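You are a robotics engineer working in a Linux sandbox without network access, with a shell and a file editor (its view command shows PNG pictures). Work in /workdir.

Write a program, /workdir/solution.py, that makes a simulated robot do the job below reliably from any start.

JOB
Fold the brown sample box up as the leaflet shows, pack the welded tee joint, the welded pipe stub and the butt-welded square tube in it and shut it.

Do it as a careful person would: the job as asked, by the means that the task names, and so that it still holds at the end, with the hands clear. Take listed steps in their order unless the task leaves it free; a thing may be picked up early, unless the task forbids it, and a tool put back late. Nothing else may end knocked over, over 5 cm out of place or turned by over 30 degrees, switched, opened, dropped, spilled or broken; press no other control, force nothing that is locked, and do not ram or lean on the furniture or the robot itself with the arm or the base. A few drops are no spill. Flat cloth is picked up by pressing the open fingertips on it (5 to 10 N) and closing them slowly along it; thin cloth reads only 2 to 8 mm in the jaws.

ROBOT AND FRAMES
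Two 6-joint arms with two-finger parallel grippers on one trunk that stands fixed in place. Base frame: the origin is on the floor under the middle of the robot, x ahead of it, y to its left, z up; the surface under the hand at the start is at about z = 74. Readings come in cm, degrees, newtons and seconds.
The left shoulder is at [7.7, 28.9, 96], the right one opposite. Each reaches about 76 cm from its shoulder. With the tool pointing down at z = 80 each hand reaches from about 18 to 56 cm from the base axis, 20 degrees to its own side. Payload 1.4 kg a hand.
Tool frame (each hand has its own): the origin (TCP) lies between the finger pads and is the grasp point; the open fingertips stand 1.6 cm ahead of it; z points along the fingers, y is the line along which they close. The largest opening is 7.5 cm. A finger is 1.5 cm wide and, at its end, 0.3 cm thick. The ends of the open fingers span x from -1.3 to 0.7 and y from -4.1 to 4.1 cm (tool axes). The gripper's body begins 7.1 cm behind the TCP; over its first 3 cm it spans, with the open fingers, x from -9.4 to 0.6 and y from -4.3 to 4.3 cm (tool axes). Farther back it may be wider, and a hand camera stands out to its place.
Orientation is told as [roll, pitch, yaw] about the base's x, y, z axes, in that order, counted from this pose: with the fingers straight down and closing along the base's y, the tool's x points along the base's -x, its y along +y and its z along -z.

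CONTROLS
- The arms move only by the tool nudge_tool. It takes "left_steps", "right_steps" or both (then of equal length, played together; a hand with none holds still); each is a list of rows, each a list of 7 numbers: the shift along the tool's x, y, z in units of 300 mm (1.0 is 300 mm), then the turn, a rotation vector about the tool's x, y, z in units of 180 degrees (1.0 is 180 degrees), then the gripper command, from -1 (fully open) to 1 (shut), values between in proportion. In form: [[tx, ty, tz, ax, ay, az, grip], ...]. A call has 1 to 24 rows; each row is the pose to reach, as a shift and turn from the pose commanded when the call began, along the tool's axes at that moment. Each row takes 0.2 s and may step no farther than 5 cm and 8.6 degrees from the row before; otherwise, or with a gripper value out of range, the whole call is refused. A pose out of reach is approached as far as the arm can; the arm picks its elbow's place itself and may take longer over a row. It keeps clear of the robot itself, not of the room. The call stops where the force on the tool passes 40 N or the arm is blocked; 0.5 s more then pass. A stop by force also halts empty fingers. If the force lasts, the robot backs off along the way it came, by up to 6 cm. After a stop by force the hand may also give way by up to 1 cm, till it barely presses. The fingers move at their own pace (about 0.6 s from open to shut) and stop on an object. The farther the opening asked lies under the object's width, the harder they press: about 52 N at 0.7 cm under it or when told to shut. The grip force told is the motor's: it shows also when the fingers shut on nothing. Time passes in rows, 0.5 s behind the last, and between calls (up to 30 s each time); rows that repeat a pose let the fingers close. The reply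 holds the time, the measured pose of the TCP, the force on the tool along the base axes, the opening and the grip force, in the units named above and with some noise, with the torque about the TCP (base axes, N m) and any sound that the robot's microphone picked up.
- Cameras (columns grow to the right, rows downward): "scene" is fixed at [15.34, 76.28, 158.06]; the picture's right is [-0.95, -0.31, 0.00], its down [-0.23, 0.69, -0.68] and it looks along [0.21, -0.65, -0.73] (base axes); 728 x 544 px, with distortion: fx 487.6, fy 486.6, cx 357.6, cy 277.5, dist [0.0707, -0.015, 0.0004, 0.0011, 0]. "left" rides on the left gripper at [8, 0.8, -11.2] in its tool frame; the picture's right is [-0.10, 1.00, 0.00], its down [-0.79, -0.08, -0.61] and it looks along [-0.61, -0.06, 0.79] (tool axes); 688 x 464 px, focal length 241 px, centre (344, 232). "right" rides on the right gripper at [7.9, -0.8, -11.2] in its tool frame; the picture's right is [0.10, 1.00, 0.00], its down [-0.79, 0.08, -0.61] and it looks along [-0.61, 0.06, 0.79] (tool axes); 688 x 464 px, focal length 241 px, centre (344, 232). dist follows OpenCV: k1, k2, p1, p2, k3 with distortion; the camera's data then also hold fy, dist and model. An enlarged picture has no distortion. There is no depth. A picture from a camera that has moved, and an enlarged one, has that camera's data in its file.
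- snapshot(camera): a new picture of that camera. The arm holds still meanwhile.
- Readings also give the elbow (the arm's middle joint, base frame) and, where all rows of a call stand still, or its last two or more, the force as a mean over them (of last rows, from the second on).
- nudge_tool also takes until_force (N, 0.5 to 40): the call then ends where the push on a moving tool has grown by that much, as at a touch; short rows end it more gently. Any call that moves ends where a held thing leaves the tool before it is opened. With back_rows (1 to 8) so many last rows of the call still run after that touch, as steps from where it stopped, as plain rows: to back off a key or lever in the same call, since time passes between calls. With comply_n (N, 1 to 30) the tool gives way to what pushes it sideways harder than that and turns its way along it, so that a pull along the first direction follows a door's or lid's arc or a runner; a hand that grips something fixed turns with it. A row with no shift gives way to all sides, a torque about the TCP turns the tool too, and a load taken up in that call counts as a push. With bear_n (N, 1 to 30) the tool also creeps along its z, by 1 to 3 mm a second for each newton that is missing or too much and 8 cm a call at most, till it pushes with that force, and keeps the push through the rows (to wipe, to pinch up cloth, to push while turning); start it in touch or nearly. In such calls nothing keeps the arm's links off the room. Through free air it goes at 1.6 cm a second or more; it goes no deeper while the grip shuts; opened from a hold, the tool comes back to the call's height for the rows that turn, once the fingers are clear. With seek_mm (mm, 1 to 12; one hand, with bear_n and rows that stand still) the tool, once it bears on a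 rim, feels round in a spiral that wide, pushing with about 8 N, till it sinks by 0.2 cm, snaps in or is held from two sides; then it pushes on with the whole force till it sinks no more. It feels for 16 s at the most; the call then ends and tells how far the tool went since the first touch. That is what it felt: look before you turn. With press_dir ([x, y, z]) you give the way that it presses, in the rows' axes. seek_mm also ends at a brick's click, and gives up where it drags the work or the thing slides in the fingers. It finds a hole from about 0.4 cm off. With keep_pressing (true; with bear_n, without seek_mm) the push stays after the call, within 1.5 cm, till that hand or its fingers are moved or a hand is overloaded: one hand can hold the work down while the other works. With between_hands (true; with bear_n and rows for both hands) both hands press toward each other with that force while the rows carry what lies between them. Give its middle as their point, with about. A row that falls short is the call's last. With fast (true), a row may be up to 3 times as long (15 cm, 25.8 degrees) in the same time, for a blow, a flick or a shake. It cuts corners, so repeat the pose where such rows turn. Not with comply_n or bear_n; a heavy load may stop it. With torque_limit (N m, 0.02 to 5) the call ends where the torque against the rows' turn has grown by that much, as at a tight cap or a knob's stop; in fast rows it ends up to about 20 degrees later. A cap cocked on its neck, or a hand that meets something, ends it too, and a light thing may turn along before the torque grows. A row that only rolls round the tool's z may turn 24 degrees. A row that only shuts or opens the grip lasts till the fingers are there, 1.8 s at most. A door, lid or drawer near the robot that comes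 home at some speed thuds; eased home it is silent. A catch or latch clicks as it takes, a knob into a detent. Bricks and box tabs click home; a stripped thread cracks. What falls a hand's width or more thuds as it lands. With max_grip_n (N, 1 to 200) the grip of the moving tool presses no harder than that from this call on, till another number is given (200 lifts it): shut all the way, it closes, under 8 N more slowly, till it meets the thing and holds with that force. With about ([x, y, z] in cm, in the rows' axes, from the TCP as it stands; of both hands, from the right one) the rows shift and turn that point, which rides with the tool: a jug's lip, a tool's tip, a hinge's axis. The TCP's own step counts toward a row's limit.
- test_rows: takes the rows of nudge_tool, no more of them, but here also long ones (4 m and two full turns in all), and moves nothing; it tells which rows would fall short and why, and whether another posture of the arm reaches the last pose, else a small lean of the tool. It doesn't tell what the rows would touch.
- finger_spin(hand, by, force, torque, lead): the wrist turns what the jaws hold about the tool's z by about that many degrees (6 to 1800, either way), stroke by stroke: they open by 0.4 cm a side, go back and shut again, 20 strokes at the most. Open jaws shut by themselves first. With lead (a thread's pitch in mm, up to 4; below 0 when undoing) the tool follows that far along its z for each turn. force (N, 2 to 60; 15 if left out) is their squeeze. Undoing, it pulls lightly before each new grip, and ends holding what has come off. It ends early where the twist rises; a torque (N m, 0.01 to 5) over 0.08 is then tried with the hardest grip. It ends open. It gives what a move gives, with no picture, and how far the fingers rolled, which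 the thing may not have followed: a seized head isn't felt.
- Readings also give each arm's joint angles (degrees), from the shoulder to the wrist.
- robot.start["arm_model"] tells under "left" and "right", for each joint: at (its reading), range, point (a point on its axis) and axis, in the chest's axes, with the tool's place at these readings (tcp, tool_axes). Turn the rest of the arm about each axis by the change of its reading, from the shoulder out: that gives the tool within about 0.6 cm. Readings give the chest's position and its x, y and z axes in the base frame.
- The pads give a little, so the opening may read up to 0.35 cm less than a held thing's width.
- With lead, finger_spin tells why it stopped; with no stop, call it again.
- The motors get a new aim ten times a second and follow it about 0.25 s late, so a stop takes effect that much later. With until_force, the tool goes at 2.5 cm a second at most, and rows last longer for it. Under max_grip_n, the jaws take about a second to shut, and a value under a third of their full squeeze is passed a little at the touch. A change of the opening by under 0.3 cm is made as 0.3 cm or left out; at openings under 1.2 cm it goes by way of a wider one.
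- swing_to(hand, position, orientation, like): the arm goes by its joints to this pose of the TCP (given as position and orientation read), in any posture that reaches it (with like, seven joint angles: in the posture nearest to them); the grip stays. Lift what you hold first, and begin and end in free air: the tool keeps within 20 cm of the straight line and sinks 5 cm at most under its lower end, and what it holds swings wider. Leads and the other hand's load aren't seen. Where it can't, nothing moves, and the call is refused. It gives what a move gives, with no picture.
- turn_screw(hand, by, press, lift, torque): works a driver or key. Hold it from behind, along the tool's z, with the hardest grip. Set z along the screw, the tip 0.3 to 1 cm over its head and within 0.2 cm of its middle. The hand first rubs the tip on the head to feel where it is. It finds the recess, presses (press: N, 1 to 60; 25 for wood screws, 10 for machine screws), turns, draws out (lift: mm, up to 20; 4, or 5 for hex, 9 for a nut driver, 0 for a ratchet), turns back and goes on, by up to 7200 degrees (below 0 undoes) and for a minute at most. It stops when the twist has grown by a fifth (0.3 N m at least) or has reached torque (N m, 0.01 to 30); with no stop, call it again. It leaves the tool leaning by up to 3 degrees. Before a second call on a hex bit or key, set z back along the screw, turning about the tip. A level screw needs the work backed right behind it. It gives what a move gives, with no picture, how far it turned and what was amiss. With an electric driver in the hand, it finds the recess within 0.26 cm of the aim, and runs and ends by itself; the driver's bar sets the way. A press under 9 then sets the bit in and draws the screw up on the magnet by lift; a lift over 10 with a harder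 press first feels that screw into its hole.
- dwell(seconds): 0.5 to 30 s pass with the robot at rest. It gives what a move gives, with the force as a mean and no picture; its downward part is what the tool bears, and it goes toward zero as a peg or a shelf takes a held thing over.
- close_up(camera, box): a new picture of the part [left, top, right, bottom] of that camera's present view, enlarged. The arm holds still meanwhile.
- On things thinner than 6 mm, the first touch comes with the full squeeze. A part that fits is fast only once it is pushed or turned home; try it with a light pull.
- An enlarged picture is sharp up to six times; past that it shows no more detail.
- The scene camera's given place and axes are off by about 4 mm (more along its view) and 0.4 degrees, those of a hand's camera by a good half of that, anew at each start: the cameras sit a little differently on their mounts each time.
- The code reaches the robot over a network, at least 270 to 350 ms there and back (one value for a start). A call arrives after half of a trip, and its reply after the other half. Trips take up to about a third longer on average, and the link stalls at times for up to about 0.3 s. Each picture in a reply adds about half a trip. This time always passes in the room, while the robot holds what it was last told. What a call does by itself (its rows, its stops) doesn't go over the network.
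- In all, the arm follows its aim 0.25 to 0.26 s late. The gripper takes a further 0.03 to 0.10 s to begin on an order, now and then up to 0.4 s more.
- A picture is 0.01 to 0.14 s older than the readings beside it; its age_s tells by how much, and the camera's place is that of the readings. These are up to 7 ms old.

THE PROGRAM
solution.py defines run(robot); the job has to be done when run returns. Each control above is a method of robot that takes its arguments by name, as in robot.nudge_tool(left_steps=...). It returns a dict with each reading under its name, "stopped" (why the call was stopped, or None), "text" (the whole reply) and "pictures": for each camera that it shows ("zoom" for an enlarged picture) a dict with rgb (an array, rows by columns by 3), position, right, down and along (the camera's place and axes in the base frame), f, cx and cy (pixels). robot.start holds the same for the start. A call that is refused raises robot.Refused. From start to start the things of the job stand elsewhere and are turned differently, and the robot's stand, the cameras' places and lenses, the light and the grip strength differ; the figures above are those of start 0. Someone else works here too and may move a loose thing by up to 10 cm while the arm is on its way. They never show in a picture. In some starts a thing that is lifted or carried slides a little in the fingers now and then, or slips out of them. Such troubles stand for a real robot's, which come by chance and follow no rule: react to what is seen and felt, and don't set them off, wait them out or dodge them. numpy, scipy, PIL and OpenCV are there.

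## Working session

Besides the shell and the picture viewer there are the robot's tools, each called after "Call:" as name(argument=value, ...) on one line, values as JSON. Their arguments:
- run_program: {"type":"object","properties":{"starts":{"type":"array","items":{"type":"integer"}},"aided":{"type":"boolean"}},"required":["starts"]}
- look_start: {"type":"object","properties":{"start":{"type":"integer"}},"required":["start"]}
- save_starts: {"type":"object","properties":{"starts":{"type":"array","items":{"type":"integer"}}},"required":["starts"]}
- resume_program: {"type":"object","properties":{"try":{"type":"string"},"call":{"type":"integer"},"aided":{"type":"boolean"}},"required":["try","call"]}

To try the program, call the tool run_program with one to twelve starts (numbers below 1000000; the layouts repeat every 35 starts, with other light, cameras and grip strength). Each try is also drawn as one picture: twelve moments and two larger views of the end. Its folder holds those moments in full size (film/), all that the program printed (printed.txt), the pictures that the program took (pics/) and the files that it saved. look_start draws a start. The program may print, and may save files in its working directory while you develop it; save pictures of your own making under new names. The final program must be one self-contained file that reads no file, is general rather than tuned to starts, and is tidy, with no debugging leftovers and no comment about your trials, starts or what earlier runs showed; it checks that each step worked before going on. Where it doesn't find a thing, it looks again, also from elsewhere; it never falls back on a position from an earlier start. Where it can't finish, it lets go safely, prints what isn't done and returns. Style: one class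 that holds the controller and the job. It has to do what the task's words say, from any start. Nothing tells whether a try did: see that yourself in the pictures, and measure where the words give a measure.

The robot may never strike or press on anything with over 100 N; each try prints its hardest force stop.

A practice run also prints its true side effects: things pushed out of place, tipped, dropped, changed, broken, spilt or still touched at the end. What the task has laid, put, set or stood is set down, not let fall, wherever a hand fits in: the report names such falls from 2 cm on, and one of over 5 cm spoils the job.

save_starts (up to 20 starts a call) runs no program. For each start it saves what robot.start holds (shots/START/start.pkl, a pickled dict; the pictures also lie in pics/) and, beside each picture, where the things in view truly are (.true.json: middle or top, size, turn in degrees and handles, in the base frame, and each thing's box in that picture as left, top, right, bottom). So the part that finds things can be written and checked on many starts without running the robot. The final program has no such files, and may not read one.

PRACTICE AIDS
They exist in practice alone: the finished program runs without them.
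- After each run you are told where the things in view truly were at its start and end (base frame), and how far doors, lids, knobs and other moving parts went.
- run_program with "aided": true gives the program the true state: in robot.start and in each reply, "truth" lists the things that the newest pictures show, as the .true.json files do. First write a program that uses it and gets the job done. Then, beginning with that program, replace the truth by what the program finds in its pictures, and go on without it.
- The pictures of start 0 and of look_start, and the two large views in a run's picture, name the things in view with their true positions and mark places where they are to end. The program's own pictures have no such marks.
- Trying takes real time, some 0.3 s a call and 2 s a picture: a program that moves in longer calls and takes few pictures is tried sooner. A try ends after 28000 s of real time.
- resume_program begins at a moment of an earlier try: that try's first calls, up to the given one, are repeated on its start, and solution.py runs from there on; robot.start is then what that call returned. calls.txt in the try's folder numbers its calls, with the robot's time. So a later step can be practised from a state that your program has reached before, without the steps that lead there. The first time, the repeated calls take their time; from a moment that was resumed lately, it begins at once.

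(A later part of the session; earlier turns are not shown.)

```bash
cd /workdir && cat src/c_see.py src/d_find.py
```

```text
    # ------------------------------------------------------------------ model of the box

    @staticmethod
    def border(name):
        """Corners, sides and outward normals of a panel's outline."""
        corners = np.array(PANELS[name][3], float)
        sides = np.roll(corners, -1, 0) - corners
        normals = sides[:, ::-1] * [1, -1] / np.linalg.norm(sides, axis=1)[:, None]
        return corners, sides, normals * np.sign(((corners - corners.mean(0)) * normals).sum())

    def within(self, panel, uv):
        corners, _, normals = self.borders[panel]
        return (uv @ normals.T < (corners * normals).sum(1)).all(-1)

    @staticmethod
    def hangs_on(name, ancestor):
        while name not in (None, ancestor):
            name = PANELS[name][0]
        return name is not None

    def edge_samples(self):
        """Rows (panel, u, v, outward u, outward v, is a crease) along all cut edges and creases."""
        samples = []
        for i, name in enumerate(NAMES):
            children = [j for j, other in enumerate(NAMES) if PANELS[other][0] == name]
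            for corner, side, normal in zip(*self.borders[i]):
                n = max(1, int(np.linalg.norm(side) / .6))
                for uv in corner + side * ((np.arange(n) + .5) / n)[:, None]:
                    if any(self.within(j, uv + .15 * normal) for j in children):
                        continue
                    if name == 'inner wall' and normal[1] < -.9 and 3.9 < abs(uv[0]) < 7.3:
                        uv = uv + .25 * normal
                    samples.append((i, *uv, *normal, normal @ PANELS[name][2] < -.999))
        samples += [(0, s * u, -8 - .2 * t, 0, t, 0)
                    for s in (-1, 1) for t in (-1, 1) for u in np.linspace(4.2, 7, 5)]
        return np.array(samples)

    def frames(self, state=None):
        """For each panel, the rotation and shift from the flat blank to the base frame."""
        state = self.state if state is None else state
        x, y, yaw = state[BOX]
        turns, shifts = [rot(Z, yaw)], [vec(x, y, TABLE + CARD / 2)]
        for name in NAMES[1:]:
            parent, crease, (du, dv), _ = PANELS[name]
            R, t = turns[NAMES.index(parent)], shifts[NAMES.index(parent)]
            fold, crease = rot((dv, -du, 0), state[CREASE[name]]), vec(*crease, 0)
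            turns.append(R @ fold)
            shifts.append(R @ (crease - fold @ crease) + t)
        return np.array(turns), np.array(shifts)

    def on(self, name, u, v, w=0.):
        """Base-frame place of the blank's point (u, v), w over the panel's middle plane."""
        turns, shifts = self.frames()
        return turns[NAMES.index(name)] @ vec(u, v, w) + shifts[NAMES.index(name)]

    def corners(self, state=None):
        return np.vstack([corners @ R[:, :2].T + t
                          for (corners, _, _), R, t in zip(self.borders, *self.frames(state))])

    def angle(self, name):
        return self.state[CREASE[name]]

    def expect(self, index, spread, value=None):
        """Forget what was known of some states, after the hands have moved them."""
        index = np.atleast_1d(index)
        self.covariance[index, :] = self.covariance[:, index] = 0
        self.covariance[index, index] = np.square(spread)
        if value is not None:
            self.state[index] = value

    def moved(self, by, creases=None):
        """The box may have slid so far, and these creases stand at about (angle, spread)."""
        self.covariance[BOX, BOX] += np.square([by, by, 3 * by])
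        for name, (angle, spread) in (creases or {}).items():
            self.expect(CREASE[name], spread, angle)

    def crossings(self, frames, eye, points):
        """For each panel, how far along eye -> point (1 at the point) the ray meets it."""
        found = np.full((len(NAMES), len(points)), np.inf)
        for i, (R, t) in enumerate(zip(*frames)):
            start, along = (eye - t) @ R, (points - eye) @ R
            s = -start[2] / np.where(abs(along[:, 2]) < 1e-9, 1e-9, along[:, 2])
            met = (s > 0) & self.within(i, start[:2] + along[:, :2] * s[:, None])
            found[i, met] = s[met]
        return found

    # ------------------------------------------------------------------ cameras

    @staticmethod
    def camera_axes(picture):
        return np.stack([picture['right'], picture['down'], picture['along']], 1)

    def camera(self, view, state=None):
        """The view with its camera's true place; 'twists' tells how each state moves that."""
        state = self.state if state is None else state
        name, twists = view['name'], np.zeros((STATES, 6))
        if name == 'scene':
            eye = view['position'] + state[SCENE[:3]]
            axes = rot(state[SCENE[3:]]) @ self.camera_axes(view)
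            twists[SCENE] = self.free_twists(np.eye(3), eye)
        else:
            offset, mount = self.mount[name]
            R = Rotation.from_matrix(self.camera_axes(view) @ mount.T).as_matrix()
            p, R, joints, places = self.truly(name, view['position'] - R @ offset, R, state)
            errors = state[ARM[name]]
            eye, axes = p + R @ (offset + errors[9:12]), R @ rot(errors[12:]) @ mount
            twists[ARM[name]] = np.vstack([self.twist(joints, places), np.eye(3, 6),
                                           self.free_twists(R.T, eye)])
            view = {**view, 'tool': (p, R)}
        return {**view, 'eye': eye, 'axes': axes, 'twists': twists}

    @staticmethod
    def twist(axis, through):
        """Velocity at the origin and spin of a turn by one degree."""
        return np.radians(np.concatenate([np.cross(through, axis), axis], -1))

    def free_twists(self, axes, centre):
        return np.vstack([np.c_[axes, np.zeros((3, 3))], self.twist(axes, centre)])

    @staticmethod
    def project(cam, points):
        local = (points - cam['eye']) @ cam['axes']
        x, y = local[..., 0] / local[..., 2], local[..., 1] / local[..., 2]
        if 'dist' in cam:
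            k1, k2, p1, p2, k3 = cam['dist']
            r2 = x * x + y * y
            gain = 1 + r2 * (k1 + r2 * (k2 + r2 * k3))
            x, y = (x * gain + 2 * p1 * x * y + p2 * (r2 + 2 * x * x),
                    y * gain + 2 * p2 * x * y + p1 * (r2 + 2 * y * y))
        return np.stack([cam['f'] * x + cam['cx'], cam.get('fy', cam['f']) * y + cam['cy']], -1)

    @staticmethod
    def rays(cam, pixels):
        xy = (pixels - vec(cam['cx'], cam['cy'])) / vec(cam['f'], cam.get('fy', cam['f']))
        if 'dist' in cam:
            xy = cv2.undistortPoints(xy.reshape(-1, 1, 2), np.eye(3),
                                     vec(*cam['dist'])).reshape(xy.shape)
        return xy @ cam['axes'][:, :2].T + cam['axes'][:, 2]

    def ground(self, cam, pixels, z=TABLE):
        rays = self.rays(cam, pixels)
        return cam['eye'] + rays * (z - cam['eye'][2]) / np.minimum(rays[..., 2:], -1e-3)

    @staticmethod
    def sample(image, pixels):
        return map_coordinates(image, [pixels[..., 1] - .5, pixels[..., 0] - .5],
                               order=1, mode='nearest')

    def clear_of_arms(self, cam):
        """Mask of the pixels that the robot's arms do not hide."""
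        mask = np.ones(cam['rgb'].shape[:2], np.uint8)
        for hand in HANDS:
            balls = self.body(hand, *self.reading(hand), self.width(hand))
            local = (balls[:, :3] - cam['eye']) @ cam['axes']
            ahead = local[:, 2] > np.maximum(2 * balls[:, 3], .5 * np.linalg.norm(local, axis=1))
            radii = cam['f'] * balls[ahead, 3] / local[ahead, 2]
            for pixel, radius in zip(self.project(cam, balls[ahead, :3]), radii):
                cv2.circle(mask, (int(pixel[0]), int(pixel[1])), int(radius), 0, -1)
        return mask

    def view(self, name, picture):
        """A picture with 'light' (log of red) and 'tone' (0 on card, -1 on the blue bench)."""
        view = {**picture, 'name': name, 'position': np.array(picture['position'])}
        view['clear'] = self.clear_of_arms(self.camera(view))
        rgb = cv2.GaussianBlur(picture['rgb'].astype(np.float32), (0, 0), .7) + 4
        warmth = cv2.GaussianBlur(np.log(rgb[..., 0] / rgb[..., 2]), (0, 0), .8)
        pixels = np.stack(np.meshgrid(np.arange(2., rgb.shape[1], 4),
                                      np.arange(2., rgb.shape[0], 4)), -1)
        spots = self.ground(self.camera(view), pixels)
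        bench = ((abs(spots[..., 0] - 45) < 30) & (abs(spots[..., 1] - 15) < 55)
                 & (rgb[2::4, 2::4].mean(2) > 55) & (view['clear'][2::4, 2::4] > 0))
        counts = np.histogram(warmth[2::4, 2::4][bench], 200, (-.7, 1.3))[0]
        counts = gaussian_filter(counts.astype(float), 3) + 1
        pairs = counts[94:164] * gaussian_filter(counts, 4)[30:100]
        card = .245 + np.argmax(pairs) / 100
        return {**view, 'light': np.log(rgb[..., 0]), 'tone': (warmth - card) / .64}

    def snapshot(self, name):
        return self.view(name, self.call('snapshot', camera=name)['pictures'][name])

    def close_up(self, points, margin=15):
        """The scene camera's enlarged picture of what lies round these points."""
        pixels = self.project(self.camera(self.scene), points)
        size = self.scene['rgb'].shape[1::-1]
        box = np.clip([pixels.min(0) - margin, pixels.max(0) + margin], 0, size)
        reply = self.call('close_up', camera='scene', box=box.astype(int).ravel().tolist())
        return self.view('scene', reply['pictures']['zoom'])

    # ------------------------------------------------------------------ fitting the model

    def placed(self, frames, edges, eye):
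        """Edge samples as the eye sees them: points, outward and face normals.

        A crease shows only where it is the rim of both its panels; elsewhere its normal is zero.
        """
        panels, creases = edges[:, 0].astype(int), edges[:, 5:] > 0
        turns, shifts = (part[panels] for part in frames)
        points = np.einsum('nij,nj->ni', turns[:, :, :2], edges[:, 1:3]) + shifts
        outward = np.einsum('nij,nj->ni', turns[:, :, :2], edges[:, 3:5])
        faces = turns[:, :, 2] * np.sign(((eye - points) * turns[:, :, 2]).sum(1))[:, None]
        along = np.cross(faces, outward)
        rim = np.cross(along, eye - points)
        rim /= np.linalg.norm(rim, axis=1)[:, None]
        parents = np.einsum('nij,nj->ni', frames[0][PARENTS[panels], :, :2], edges[:, 3:5])
        shows = (rim * parents).sum(1)[:, None] < -.03
        return (points + np.where(creases, rim, faces) * CARD / 2, np.where(creases, rim * shows, outward),
                np.where(creases, np.cross(rim, along), faces))

    def visible_edges(self, cam, frames, edges):
        """The samples in sight: rows, pixels, image normals, edge widths, and if card is behind."""
        points, outward, faces = self.placed(frames, edges, cam['eye'])
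        depth = (points - cam['eye']) @ cam['axes'][:, 2]
        ahead = (depth > 4) & outward.any(1)
        edges, points, outward, faces, depth = (a[ahead] for a in (edges, points, outward, faces, depth))
        pixels = self.project(cam, points)
        along = self.project(cam, points + .1 * np.cross(faces, outward)) - pixels
        normals = along[:, ::-1] * [1, -1] / np.linalg.norm(along, axis=1)[:, None]
        out = 10 * ((self.project(cam, points + .1 * outward) - pixels) * normals).sum(1)
        normals *= np.sign(out)[:, None]
        nearer = self.crossings(frames, cam['eye'], points - .1 * outward)
        panels = edges[:, 0].astype(int)
        nearer[[panels, np.where(edges[:, 5], PARENTS[panels], panels)], np.arange(len(edges))] = np.inf
        keep = ((pixels > 4).all(1) & (pixels < vec(*cam['light'].shape[::-1]) - 4).all(1)
                & (abs(out) > 1.2) & ~(nearer < 1 - .1 / depth).any(0)
                & (self.sample(cam['clear'], pixels) > 0))
        edges, pixels, normals = edges[keep], pixels[keep], normals[keep]
        thick = np.maximum(3, CARD * cam['f'] / depth[keep]) + 1
        if not len(edges):
            return edges, pixels, normals, thick, np.zeros(0, bool)
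        beyond = cam['eye'] + self.rays(cam, pixels + normals * (thick[:, None] + 1))
        return edges, pixels, normals, thick, np.isfinite(self.crossings(frames, cam['eye'], beyond)).any(0)

    def evidence(self, cam, pixels, normals, thick, on_card, offsets, sure):
        """How much the picture looks like a cut edge at these offsets along the normals."""
        def line(image, shift):
            reach = offsets + np.reshape(shift, (-1, 1))
            return self.sample(cam[image], pixels[:, None] + normals[:, None] * reach[..., None])

        drop = line('light', -.75) - line('light', .75)
        card, beyond = line('tone', -3) > -.3, line('tone', thick)
        bright = line('light', thick) - line('light', -3) > -.55
        free = card & ((beyond < -.75) | (sure & bright & (beyond < -.3)))
        outline = free * (np.maximum(drop, 0) + .3 * (line('tone', -1) - line('tone', 1)))
        overlap = (card & (beyond > -.3) & sure) * np.maximum(drop, -.6 * drop)
        return np.where(on_card[:, None], overlap, outline)

    def slopes(self, cam, frames, edges, points, normals):
        """How the samples move along their image normals with each state and with the camera."""
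        local = (points - cam['eye']) @ cam['axes']
        pull = np.c_[normals, -(normals * local[:, :2]).sum(1) / local[:, 2]]
        pull = cam['f'] / local[:, 2:] * pull @ cam['axes'].T
        wrench = np.c_[pull, np.cross(points, pull)]
        turns, shifts = frames
        slopes = -wrench @ cam['twists'].T
        slopes[:, BOX] = wrench @ self.free_twists(np.eye(3), shifts[0])[[0, 1, 5]].T
        hinges = np.array([self.twist(R @ vec(dv, -du, 0), R @ vec(*crease, 0) + t)
                           for R, t, (_, crease, (du, dv), _) in zip(turns, shifts, PANELS.values())])
        slopes[:, BOX[-1] + 1:] = wrench @ hinges[1:].T * self.carried_by[edges[:, 0].astype(int)]
        return np.c_[slopes, -wrench @ self.free_twists(np.eye(3), cam['eye']).T]

    def fit(self, view, state, covariance, samples):
        """Pull the model's edges onto the picture's. Returns state, covariance, matches, tries."""
        shake = np.square([.05, .05, .05, .15, .15, .15]) * (.1 if view['name'] == 'scene' else 1)
        prior = np.diag(np.r_[np.zeros(STATES), shake])
        prior[:STATES, :STATES] = covariance
        stiffness, known = np.linalg.inv(prior), prior
        mean = guess = np.r_[state, np.zeros(6)]

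        def model():
            cam = self.camera(view, guess)
            cam.update(eye=cam['eye'] + guess[-6:-3], axes=rot(guess[-3:]) @ cam['axes'])
            return cam, self.frames(guess)

        for doubt in (1, .5, .25, .1, .03, .01, 0, 0):
            cam, frames = model()
            edges, pixels, normals, thick, on_card = self.visible_edges(cam, frames, samples)
            if len(edges) < 6:
                return state, covariance, 0, 0
            J = self.slopes(cam, frames, edges, self.placed(frames, edges, cam['eye'])[0], normals)
            reach = np.minimum(2 + 2.5 * np.sqrt((J @ (known + doubt ** 2 * prior) * J).sum(1)), 45)
            offsets = reach[:, None] * np.linspace(-1, 1, int(np.clip(3 * reach.max(), 11, 91)))
            score = self.evidence(cam, pixels, normals, thick, on_card, offsets, reach[:, None] < 8)
            near = np.minimum(score, .3 + .2 * score) * (1 - .5 * (offsets / reach[:, None]) ** 2)
            found = offsets[np.arange(len(edges)), np.argmax(near, 1)]
            offsets = found[:, None] + np.linspace(-1, 1, 9)
            score = self.evidence(cam, pixels, normals, thick, on_card, offsets, reach[:, None] < 8)
            peak = np.maximum(score - .8 * score.max(1)[:, None], 1e-9)
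            targets = pixels + normals * ((offsets * peak).sum(1) / peak.sum(1))[:, None]
            trust = (score.max(1) > .05) * np.clip(score.max(1) / .2, 0, 1) * np.where(on_card, .5, 1)
            for narrowing in (2, 4, 6):
                points = self.placed(frames, edges, cam['eye'])[0]
                miss = ((self.project(cam, points) - targets) * normals).sum(1)
                J = self.slopes(cam, frames, edges, points, normals)
                scale = np.maximum(.8, reach / narrowing)
                weight = trust / (1 + (miss / scale) ** 2) ** 2 / (2 * scale) ** 2
                known = np.linalg.inv(stiffness + J.T @ (J * weight[:, None]))
                guess = guess - known @ (J.T @ (weight * miss) + stiffness @ (guess - mean))
                cam, frames = model()
        matches = int(((trust > 0) & (abs(miss) < 1.3)).sum())
        return guess[:STATES], known[:STATES, :STATES], matches, np.where(on_card, .4, 1).sum()

    def outline(self, cam, frames, shrink=1):
        """Mask of the pixels that the model's card covers."""
        mask = np.zeros(cam['light'][::shrink, ::shrink].shape, np.uint8)
        for (corners, _, _), R, t in zip(self.borders, *frames):
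            ring = corners @ R[:, :2].T + t
            ring = (ring[:, None] + (np.roll(ring, -1, 0) - ring)[:, None]
                    * np.arange(0, 1, .1)[:, None]).reshape(-1, 3)
            ring = ring[(ring - cam['eye']) @ cam['axes'][:, 2] > 2]
            if len(ring) > 2:
                pixels = (self.project(cam, ring) - .5) / shrink
                cv2.fillPoly(mask, [np.round(16 * pixels).astype(np.int32)], 1, shift=4)
        return mask

    def agreement(self, cam, frames):
        """The share of the bands just inside and outside the outline that look as they should."""
        mask = self.outline(cam, frames)
        inner = cv2.erode(mask, np.ones((5, 5))) - cv2.erode(mask, np.ones((13, 13)))
        outer = cv2.dilate(mask, np.ones((17, 17))) - cv2.dilate(mask, np.ones((9, 9)))
        card = (cam['tone'] > -.2) & (cam['light'] > 4.3) & (cam['clear'] > 0)
        bench = (cam['tone'] < -.8) & (cam['clear'] > 0)
        right = card[inner > 0].sum() + bench[outer > 0].sum()
        return right / (1 + right + bench[inner > 0].sum() + card[outer > 0].sum())

    # ------------------------------------------------------------------ looking

    def find_fingertips(self, view):
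        """Correct the hand camera's mount by where the fingertips show in its picture."""
        hand = view['name']
        depth = np.linspace(.15, 2, 8)
        ridge = np.c_[.45 + 0 * depth, .3 + .23 * depth, 1.6 - depth]
        end = np.c_[np.linspace(.3, -.8, 8), np.zeros(8), np.full(8, 1.6)]
        cap = np.c_[np.full(4, .5), np.linspace(.05, .25, 4), np.full(4, 1.55)]
        shifts = np.stack(np.meshgrid(*[np.arange(-13, 13.1, .5)] * 2), -1).reshape(-1, 2)
        for side in (-1, 1):
            cam = self.camera(view)
            p, R = cam['tool']
            lines = [p + (line + Y * self.width(hand) / 2) * [1, side, 1] @ R.T
                     for line in (ridge, end, cap)]
            lines = [self.project(cam, line) for line in lines]
            middle = np.vstack(lines[:2]).mean(0)
            normals = [unit((line[-1] - line[0])[::-1] * [1, -1]) for line in lines]
            normals = np.vstack([[n * np.sign(n @ (line.mean(0) - middle))] * len(line)
                                 for n, line in zip(normals, lines)])
            pixels = np.vstack(lines) + shifts[:, None]
            contrast = (self.sample(cam['light'], pixels + normals)
                        - self.sample(cam['light'], pixels - normals))
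            best = np.argmax(np.minimum(contrast, .3 + .3 * contrast).sum(1))
            if np.percentile(contrast[best], 20) < .12:
                continue
            tips = np.tile(p + R @ vec(.5, side * self.width(hand) / 2, 1.6), (2, 1))
            slopes = self.slopes(cam, self.frames(), np.zeros((2, 6)), tips, np.eye(2))
            J = np.zeros((2, STATES))
            J[:, ARM[hand][9:]] = slopes[:, ARM[hand][9:]]
            gain = self.covariance @ J.T @ np.linalg.inv(J @ self.covariance @ J.T + .5 * np.eye(2))
            self.state = self.state + gain @ shifts[best]
            self.covariance = self.covariance - gain @ J @ self.covariance

    def top_view(self, cam, image, z=TABLE):
        """The image laid on the bench, one pixel to a cm, with PLAN_CORNER at index (0, 0)."""
        x, y = np.meshgrid(*map(np.arange, PLAN_SIZE), indexing='ij')
        points = np.stack([x, y, 0 * x], -1) + vec(*PLAN_CORNER, z)
        local = (points - cam['eye']) @ cam['axes']
        pixels = self.project(cam, points)
        seen = ((local[..., 2] > .5 * np.linalg.norm(local, axis=-1)) & (pixels > 0).all(-1)
                & (pixels < image.shape[::-1]).all(-1))
        return seen * self.sample(image, np.nan_to_num(pixels))

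    def silhouette(self, cam, yaw):
        """The bench that the box would hide from a camera, as a plan centred on the box."""
        state, eye, shape = self.state.copy(), cam['eye'], np.zeros((81, 81), np.uint8)
        state[BOX[2]] = yaw
        for (corners, _, _), R, t in zip(self.borders, *self.frames(state)):
            ring = corners @ R[:, :2].T + t
            ring = eye + (ring - eye) * (eye[2] - TABLE) / np.maximum(eye[2] - ring[:, 2:], 4)
            cv2.fillPoly(shape, [np.int32(16 * (ring[:, 1::-1] - state[BOX][1::-1] + 40))], 1, shift=4)
        return np.float32(1.5 * shape - .5 * cv2.dilate(shape, np.ones((7, 7))))

    def search(self, views, turn):
        """Try the box's shape at every place on the bench, turned by up to `turn` either way."""
        cams, votes = [self.camera(view) for view in views], []
        for cam in cams:
            card = (abs(cam['tone']) < .15) & (cam['light'] > 4.4)
            plan = self.top_view(cam, (card - 2. * (cam['tone'] < -.8)) * cam['clear'])
            votes.append(cv2.copyMakeBorder(np.float32(plan), *[40] * 4, cv2.BORDER_CONSTANT))
        best = (-np.inf,)
        for yaw in self.state[BOX[2]] + np.arange(-turn, turn, 3):
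            scores = sum(cv2.matchTemplate(plan, self.silhouette(cam, yaw), cv2.TM_CCORR)
                         for cam, plan in zip(cams, votes))
            _, score, _, (j, i) = cv2.minMaxLoc(scores)
            best = max(best, (score, i + PLAN_CORNER[0], j + PLAN_CORNER[1], yaw))
        self.expect(BOX, [1.5, 1.5, 4], best[1:])

    def absorb(self, view, samples):
        """Fit the model to a picture, and keep the result if the picture bears it out."""
        state, covariance, matches, tries = self.fit(view, self.state, self.covariance, samples)
        good = matches >= max(6, .5 * tries)
        if good:
            self.state, self.covariance = state, covariance
        return matches * good

    def find_blank(self, views):
        self.search(views, 180)
        return sum(self.absorb(view, self.edges) > 40 for view in views) >= 2

    def support(self, cams, state, samples):
        """How well the pictures show these edges where the state puts them."""
        frames, total = self.frames(state), 0.
        for cam in cams:
            _, pixels, normals, thick, on_card = self.visible_edges(cam, frames, samples)
            if len(pixels):
                score = self.evidence(cam, pixels, normals, thick, on_card, np.arange(-2, 2.1, .5)[None], True)
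                total += (np.minimum(score.max(1) / .2, 1) - np.where(on_card, .25, .4)).sum()
        return total

    def scan(self, cams, spreads, samples):
        """Try some creases at all the angles that they may have. Returns the best, and how well they show."""
        expected, spread = vec(*map(self.angle, spreads)), vec(*spreads.values())
        grid = np.stack(np.meshgrid(*[np.arange(max(-6, a - 3 * s), min(150, a + 3 * s), 1 + len(spreads))
                                      for a, s in zip(expected, spread)]), -1)
        scores = np.apply_along_axis(
            lambda angles: self.support(cams, self.bent(dict(zip(spreads, angles))), samples), -1, grid)
        scores = gaussian_filter(scores, .7) - 1.5 * (((grid - expected) / spread) ** 2).sum(-1)
        return grid[np.unravel_index(scores.argmax(), scores.shape)], scores.max()

    def track(self, views):
        """Bring the model up to date: first the box's place, then each crease that has moved."""
        spread = {name: np.sqrt(self.covariance[i, i]) for name, i in CREASE.items()}
        doubtful = [name for name in CREASE if spread[name] > 3.5]

        def carried(names):
            return self.carried_by[self.edges[:, 0].astype(int)][:, np.isin(NAMES[1:], names)].any(1)

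        renewed = carried(doubtful)
        matches = [self.absorb(view, self.edges[~renewed]) for view in views]
        cams = [self.camera(view) for view in views]
        for name in CREASE:
            group = {other: spread[other] for other in doubtful if name in (other, PANELS[other][0])}
            group = group if name in group and len(group) < 3 else {name: spread[name]} if name in group else {}
            doubtful = [other for other in doubtful if other not in group]
            own = carried([name]) & ~carried(doubtful)
            suspect = (self.angle(name) > 10 and .05 < spread[name] <= 3.5 and sum(matches) > 50
                       and self.support(cams, self.state, self.edges[own]) < 0)
            if group or suspect:
                angles, shown = self.scan(cams, group or {name: 12}, self.edges[own])
                if group or shown > 5:
                    self.expect([CREASE[other] for other in group or [name]], 3, angles)
                    renewed |= own
        return [count + self.absorb(view, self.edges[renewed]) for count, view in zip(matches, views)]

    def look(self, hand):
        """See where the box and its flaps are, and where the hand is beside them."""
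        self.covariance[ARM[hand][:9], ARM[hand][:9]] += np.square([.05] * 3 + [.2] * 3 + [.08] * 3)
        views = [self.close_up(self.corners()), self.snapshot(hand)]
        before = self.state.copy(), self.covariance.copy()
        if sum(self.track(views)) < 50:
            self.state, self.covariance = before
            views = [self.snapshot('scene'), views[1]]
            self.search(views, 45)
            if sum(self.track(views)) < 50:
                raise Trouble('the box is not seen')
```

```bash
cd /workdir && cat src/e_fold.py src/f_plan.py
```

```text
    # ------------------------------------------------------------------ folding one flap

    def flap(self, name, offset, camera):
        """A flap seen from a place along its crease; the hand's camera is on side `camera`."""
        parent, (u, v), (du, dv), _ = PANELS[name]
        turns, shifts = self.frames()
        R, t = turns[NAMES.index(parent)], shifts[NAMES.index(parent)]
        out, up = R @ vec(du, dv, 0), R[:, 2]
        back = camera * np.cross(out, up)

        def way(angle):
            return out * cos(angle) + up * sin(angle)

        def axes(angle, lean=0):
            return tool_axes(-way(angle) * cos(lean) - back * sin(lean), back)

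        def pad(width):
            """End of the outer pad (width > 0) or the inner one (width < 0)."""
            return TIP + Y * np.sign(axes(90)[:, 1] @ out) * width / 2 - .3 * X

        return SimpleNamespace(name=name, hinge=R @ vec(u, v, 0) + t + offset * back, out=out, up=up,
                               length=FLAPS.get(name, [0])[0], back=back, way=way, axes=axes, pad=pad)

    def touch_down(self, hand, point, R, at, push, load_at=None):
        """Come down gently on a surface and bear on it."""
        self.move({hand: [self.aim(hand, point - .4 * Z, R, at)]}, step=.5, hold=1)
        load_at = at if load_at is None else load_at
        landed = self.point(hand, load_at)
        self.move({hand: [self.aim(hand, landed, R, load_at, -push * Z)]}, step=1, hold=1)

    def straddle(self, hand, flap, angle, inset, push):
        """Bear on the card `inset` behind a crease, with the other finger beyond the flap's edge."""
        outside = flap.length * cos(angle) + .65
        width, R = min(OPEN, outside + inset), flap.axes(86)
        start = flap.hinge + outside * flap.out - CARD / 2 * Z
        above = self.aim(hand, start + (1.5 + flap.length * sin(angle)) * Z, R, flap.pad(width))
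        near = self.aim(hand, start + 1.3 * Z, R, flap.pad(width))
        self.move({hand: [(*above, width), above, near]}, step=1.5, hold=1)
        self.settle(hand, near)
        self.touch_down(hand, start, R, flap.pad(width), push, flap.pad(-width * .6))
        return width, self.point(hand, flap.pad(-width))

    def break_crease(self, hand, flap, angle, inset, roll=34, push=22):
        """Bend a low flap up: one finger bears down behind the crease, the other lifts the edge."""
        width, pivot = self.straddle(hand, flap, angle, inset, push)
        reach, force = flap.length * cos(angle), -Z * push - 5 * flap.out
        self.move({hand: [(*self.aim(hand, pivot + .2 * w * flap.out, flap.axes(86), flap.pad(-.6 * w), force), w)
                          for w in (width, reach - .1)]}, hold=5, max_grip_n=12.5)
        width = self.width(hand)
        self.note('closed', hand)
        pivot = self.point(hand, flap.pad(-width))
        way = [(*self.aim(hand, pivot, flap.axes(90 + a), flap.pad(-width + a / 130),
                          force * np.interp(a, [14, 40], [1, .7])), reach - .5)
               for a in np.linspace(-4, roll, 8)]
        way.append(self.aim(hand, pivot, flap.axes(90 + roll), flap.pad(-width), force / 2))
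        self.move({hand: way}, turn=8)
        self.note('rolled', hand)
        pivot, width = self.point(hand, flap.pad(-self.width(hand))), min(OPEN, width + 1)
        self.move({hand: [(*self.aim(hand, pivot, flap.axes(90 + roll / 2), flap.pad(-width), -2 * Z), width),
                          self.aim(hand, pivot + 6 * Z, flap.axes(90), flap.pad(-width))]}, max_grip_n=200)

    def grab(self, hand, flap, angle, push=18):
        """Shut the jaws on a half-raised flap, which stands it up. Returns how deep it is held."""
        width, pivot = self.straddle(hand, flap, angle, .6, push)
        R, along, across = flap.axes(87), flap.way(87), flap.way(-3)

        def edge(a):
            return flap.hinge + flap.length * flap.way(a) + CARD / 2 * flap.way(a - 90)

        lap = edge(angle)[2] - TABLE
        contact = min(CARD + lap * np.tan(np.radians(87 - angle)), flap.length)
        flex = pivot - (edge(angle) - lap * along + across * (.65 - width))
        way = [(*self.command[hand], width)]
        for w in np.r_[steps(width - .65, contact, .4), steps(contact, .6, .3), 0]:
            a = max(angle, 87 - atan2(max(w - CARD, 0), lap))
            share = np.interp(a, [30, 65], [1, .3])
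            pad = edge(a) - lap * along - across * w + share * flex
            way.append((*self.aim(hand, pad, R, flap.pad(-w), -Z * push * share), w))
        self.move({hand: way}, hold=3, max_grip_n=200)
        self.note('grabbed', hand, lap)
        return lap

    def swing(self, hand, flap, lap, angles):
        """Turn a flap that is held `lap` deep about its crease."""
        self.move({hand: [self.aim(hand, flap.hinge + (flap.length - lap) * flap.way(a),
                                   flap.axes(a), flap.pad(0), -3 * Z) for a in angles]}, turn=5, hold=1)

    def press_over(self, hand, flap, angle, goal, roll=30, push=20):
        """Over-fold a raised flap: one finger holds the card down, the other closes over the flap."""
        width, pivot = self.straddle(hand, flap, angle, flap.length + .4, push)
        shut = (width - flap.length * cos(angle) - .65) * sin(goal) / sin(goal - roll) + .1
        way = [(-3, width)] + [(a, width - a / roll) for a in steps(0, roll, 4)]
        way += [(roll, w) for w in steps(width - 1, shut, .4)] + [(roll, shut)] * 3
        way = [(*self.aim(hand, pivot, flap.axes(90 + a), flap.pad(-w + a / 130),
                          -push * Z - flap.out * np.interp(w, [shut, 3, 5], [2, 4, 1])), w) for a, w in way]
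        self.move({hand: way}, turn=4, max_grip_n=25)
        self.note('over', hand)
        self.move({hand: [(*self.aim(hand, pivot + rise * Z, flap.axes(90 + a), flap.pad(-w), -force * Z), w)
                          for a, w, rise, force in ((roll, width - 1.5, 0, push * .6), (0, width - 1, 0, 2),
                                                    (0, width - 1, flap.length + 2, 0))]},
                  step=1.5, max_grip_n=200)

    def let_go(self, hand, width=3., back=5.):
        self.set_jaws(hand, width, hold=2)
        p, R = self.tool(hand)
        self.move({hand: [self.aim(hand, p - back * R[:, 2], R, 0 * TIP)]})

    # ------------------------------------------------------------------ holding the work down

    def hold_down(self, hand, spot, R, push=10):
        """Bear on the card with shut fingers, and stay there."""
        at = TIP + X * (.3 if R[2, 0] < 0 else -.9)
        self.travel(hand, self.aim(hand, spot + 2 * Z, R, at), 0)
        self.touch_down(hand, spot, R, at, push)

    def lift_off(self, hand, up=6):
        p, R = self.tool(hand)
        self.move({hand: [self.aim(hand, p, R, 0 * TIP), self.aim(hand, p + up * Z, R, 0 * TIP)]}, step=2)

    # ------------------------------------------------------------------ pinching and turning

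    def bent(self, angles):
        """The state with some creases at other angles."""
        state = self.state.copy()
        state[[CREASE[name] for name in angles]] = list(angles.values())
        return state

    @staticmethod
    def grip(name, uv, out, camera, lean=0):
        """A pinch on a panel at uv, from direction `out`, given in the blank's own axes."""
        out = vec(*out, 0)
        back = camera * np.cross(out, Z)
        return NAMES.index(name), vec(*uv, 0), tool_axes(-out * cos(lean) - back * sin(lean), back)

    def edge_grip(self, place, lap, lean=0):
        """The pinch on a flap's edge, `lap` deep."""
        name, offset, camera = place
        _, crease, out, _ = PANELS[name]
        spot = vec(*crease) + (FLAPS[name][0] - lap) * vec(*out) + offset * camera * vec(out[1], -out[0])
        return self.grip(name, spot, out, camera, lean)

    def slope(self, place):
        """How steeply a flap's edge stands over its crease."""
        flap = self.flap(*place)
        rise = self.gripped(self.edge_grip(place, 0))[0] - flap.hinge
        return atan2(rise[2], np.sign(rise @ flap.out) * np.linalg.norm(rise[:2]))

    def holds_card(self, hand):
        return .12 < self.width(hand) < .9

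    def gripped(self, grip, state=None):
        """Place of the fingertips and tool axes for a pinch."""
        panel, spot, axes = grip
        turns, shifts = self.frames(state)
        return turns[panel] @ spot + shifts[panel], turns[panel] @ axes

    def pinch(self, hand, grip, angles, width=4.):
        """Come down over a standing panel and shut the fingers, bringing creases to `angles`."""
        def ends():
            return self.gripped(grip)[0], *self.gripped(grip, self.bent(angles))

        here, there, R = ends()
        self.travel(hand, self.aim(hand, here - 5.5 * R[:, 2], R, PAD), width)
        self.look(hand)
        here, there, R = ends()
        self.move({hand: [self.aim(hand, here - back * R[:, 2], R, PAD) for back in (3.5, 0)]}, step=1.5, hold=1)
        self.move({hand: [(*self.aim(hand, here + (there - here) * t, R, PAD), width * (1 - t))
                          for t in steps(0, 1, .2)]}, hold=3)
        self.note('pinched', hand)

    def carry(self, hand, grip, states, push=1.5):
        """Take the box through these states by a pinched panel, bearing down on the bench."""
        self.move({hand: [self.aim(hand, *self.gripped(grip, state), PAD, -push * Z)
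                          for state in states]}, turn=6, hold=1)

    # ------------------------------------------------------------------ choosing how and where

    def displaced(self, places, points, axes=None):
        """Points (and tool axes) that ride with the box, if it stood at each of `places`."""
        x, y, yaw = self.state[BOX]
        turns = Rotation.from_euler('z', places[:, 2:] - yaw, degrees=True).as_matrix()
        points = (points - vec(x, y, 0)) @ np.swapaxes(turns, 1, 2) + places[:, None] * [1, 1, 0]
        return points if axes is None else (points, turns[:, None] @ axes)

    def free_places(self):
        """Places (x, y, yaw) to which the box can be slid without meeting anything."""
        here = self.state[BOX]
        places = np.stack(np.meshgrid(np.arange(30, 51, 1.5), np.arange(-2, 29, 3),
                                      np.arange(-28, 36, 7)), -1).reshape(-1, 3)
        places[:, 2] = here[2] + wrap(places[:, 2] - here[2], 180)
        rim = self.placed(self.frames(), self.edges[::3], 200 * Z)[0]

        def room(places):
            points = self.displaced(places, rim)
            rooms = [self.clearance(points).min(1), points[..., 0].mean(1) - self.bench_edge - 4]
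            rooms += [np.linalg.norm(points[..., :2] - part.centre, axis=-1).min(1) - part.radius
                      for part in self.parts]
            return np.array(rooms)

        needed = np.minimum(room(here[None]) - .2, 1.5)
        free = [(room(here + (places - here) * t) >= needed).all(0) for t in (.25, .5, .75, 1)]
        return places[np.all(free, 0)]

    def rate(self, option, places):
        """Score of a way of doing a step, for each place of the box."""
        points, axes = (np.array(part) for part in zip(*option.poses))
        ease = self.ease(option.hand, *self.displaced(places, points, axes)).min(1)
        return np.interp(ease, [-200, 8, 16], [-200, 8, 9]) - option.cost

    def bodies(self, option, place):
        """The arm's balls at each of an option's poses, with the box at `place`."""
        points, axes = (np.array(part) for part in zip(*option.poses))
        points, axes = self.displaced(place[None], points, axes)
        return [self.body(option.hand, *self.aim(option.hand, p, R, PAD), 3)
                for p, R in zip(points[0], axes[0])]

    def best(self, places, costs, role, helper=None):
        """The best (score, place, way, way of the other hand); the two arms have to keep apart."""
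        ways, aids = list(role()), list(helper()) if helper else []
        scores = np.array([self.rate(way, places) for way in ways])
        aid_scores = np.array([self.rate(aid, places) for aid in aids] or [np.full(len(places), 9)])
        bounds = np.minimum(scores, aid_scores.max(0)) - costs
        order = np.dstack(np.unravel_index(np.argsort(-bounds, axis=None), bounds.shape))[0]
        i, k = order[0]
        best = (bounds[i, k] - 100 * bool(aids), places[k], ways[i],
                aids[aid_scores[:, k].argmax()] if aids else None)
        for i, k in order[:120 if aids else 0]:
            if bounds[i, k] <= best[0] or scores[i, k] < 0:
                break
            working = self.bodies(ways[i], places[k])
            for j in np.argsort(-aid_scores[:, k]):
                score = min(scores[i, k], aid_scores[j, k])
                if score - costs[k] <= best[0] or score < 0:
                    break
                helping = self.bodies(aids[j], places[k])[:-1]
                gap = min(self.gap(a, b) for a in working for b in helping)
                score = min(score, 2.5 * gap) - costs[k]
                if score > best[0]:
                    best = (score, places[k], ways[i], aids[j])
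        return best

    def choose(self, role, helper=None):
        """The best of the ways that `role` and `helper` list; the box is slid to where they go well."""
        for _ in range(3 if max(map(self.angle, ('left side', 'right side'))) > 45 else 0):
            here = self.state[BOX]
            places = np.vstack([here, self.free_places()])
            effort = np.linalg.norm((places - here) * [1, 1, .3], axis=1)
            score, place, *_ = self.best(places, 3 * (effort > 0) + .15 * effort, role, helper)
            self.note('choose', None, score, place)
            if np.array_equal(place, here):
                break
            self.slide_box(place)
        score, _, way, aid = self.best(self.state[BOX][None], [0], role, helper)
        self.note('chose', None, way.hand, str(way.tag), str(aid and aid.tag), score)
        for hand in HANDS if helper else [OTHER[way.hand]]:
            self.park(hand)
        return (way, aid) if helper else way

    def slide_box(self, goal):
        """Pinch a raised side and slide the box to the place `goal`."""
        options = []
        for name, su in (('left side', -1), ('right side', 1)):
            if self.angle(name) < 45:
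                continue
            for hand, v, camera, lean, angle in product(HANDS, (-3, 0, 3), (-1, 1), (-20, 0, 20), (88,)):
                grip = self.grip(name, (su * 13.3, v), (su, 0), camera, lean)
                state = self.bent({name: angle})
                point, R = self.gripped(grip, state)
                options.append(SimpleNamespace(hand=hand, grip=grip, state=state, angles={name: angle},
                                               poses=[(point, R), (point + 6 * Z, R)],
                                               cost=abs(lean) / 20 + abs(v) / 10))
        here = self.state[BOX]
        for share in (1, .6, .3):
            places = here + np.linspace(0, share, 12)[:, None] * (goal - here)
            best = max(options, key=lambda option: self.rate(option, places).min())
            if self.rate(best, places).min() > 1:
                break
        self.park(OTHER[best.hand])
        self.pinch(best.hand, best.grip, best.angles)
        places = np.linspace(self.state[BOX], places[-1], 12)
        states = np.tile(self.bent(best.angles), (len(places), 1))
        states[:, BOX] = places
        self.carry(best.hand, best.grip, states, push=0)
        self.let_go(best.hand, 4.5)
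        self.state[BOX] = places[-1]
        self.moved(1)
        self.look(best.hand)
```

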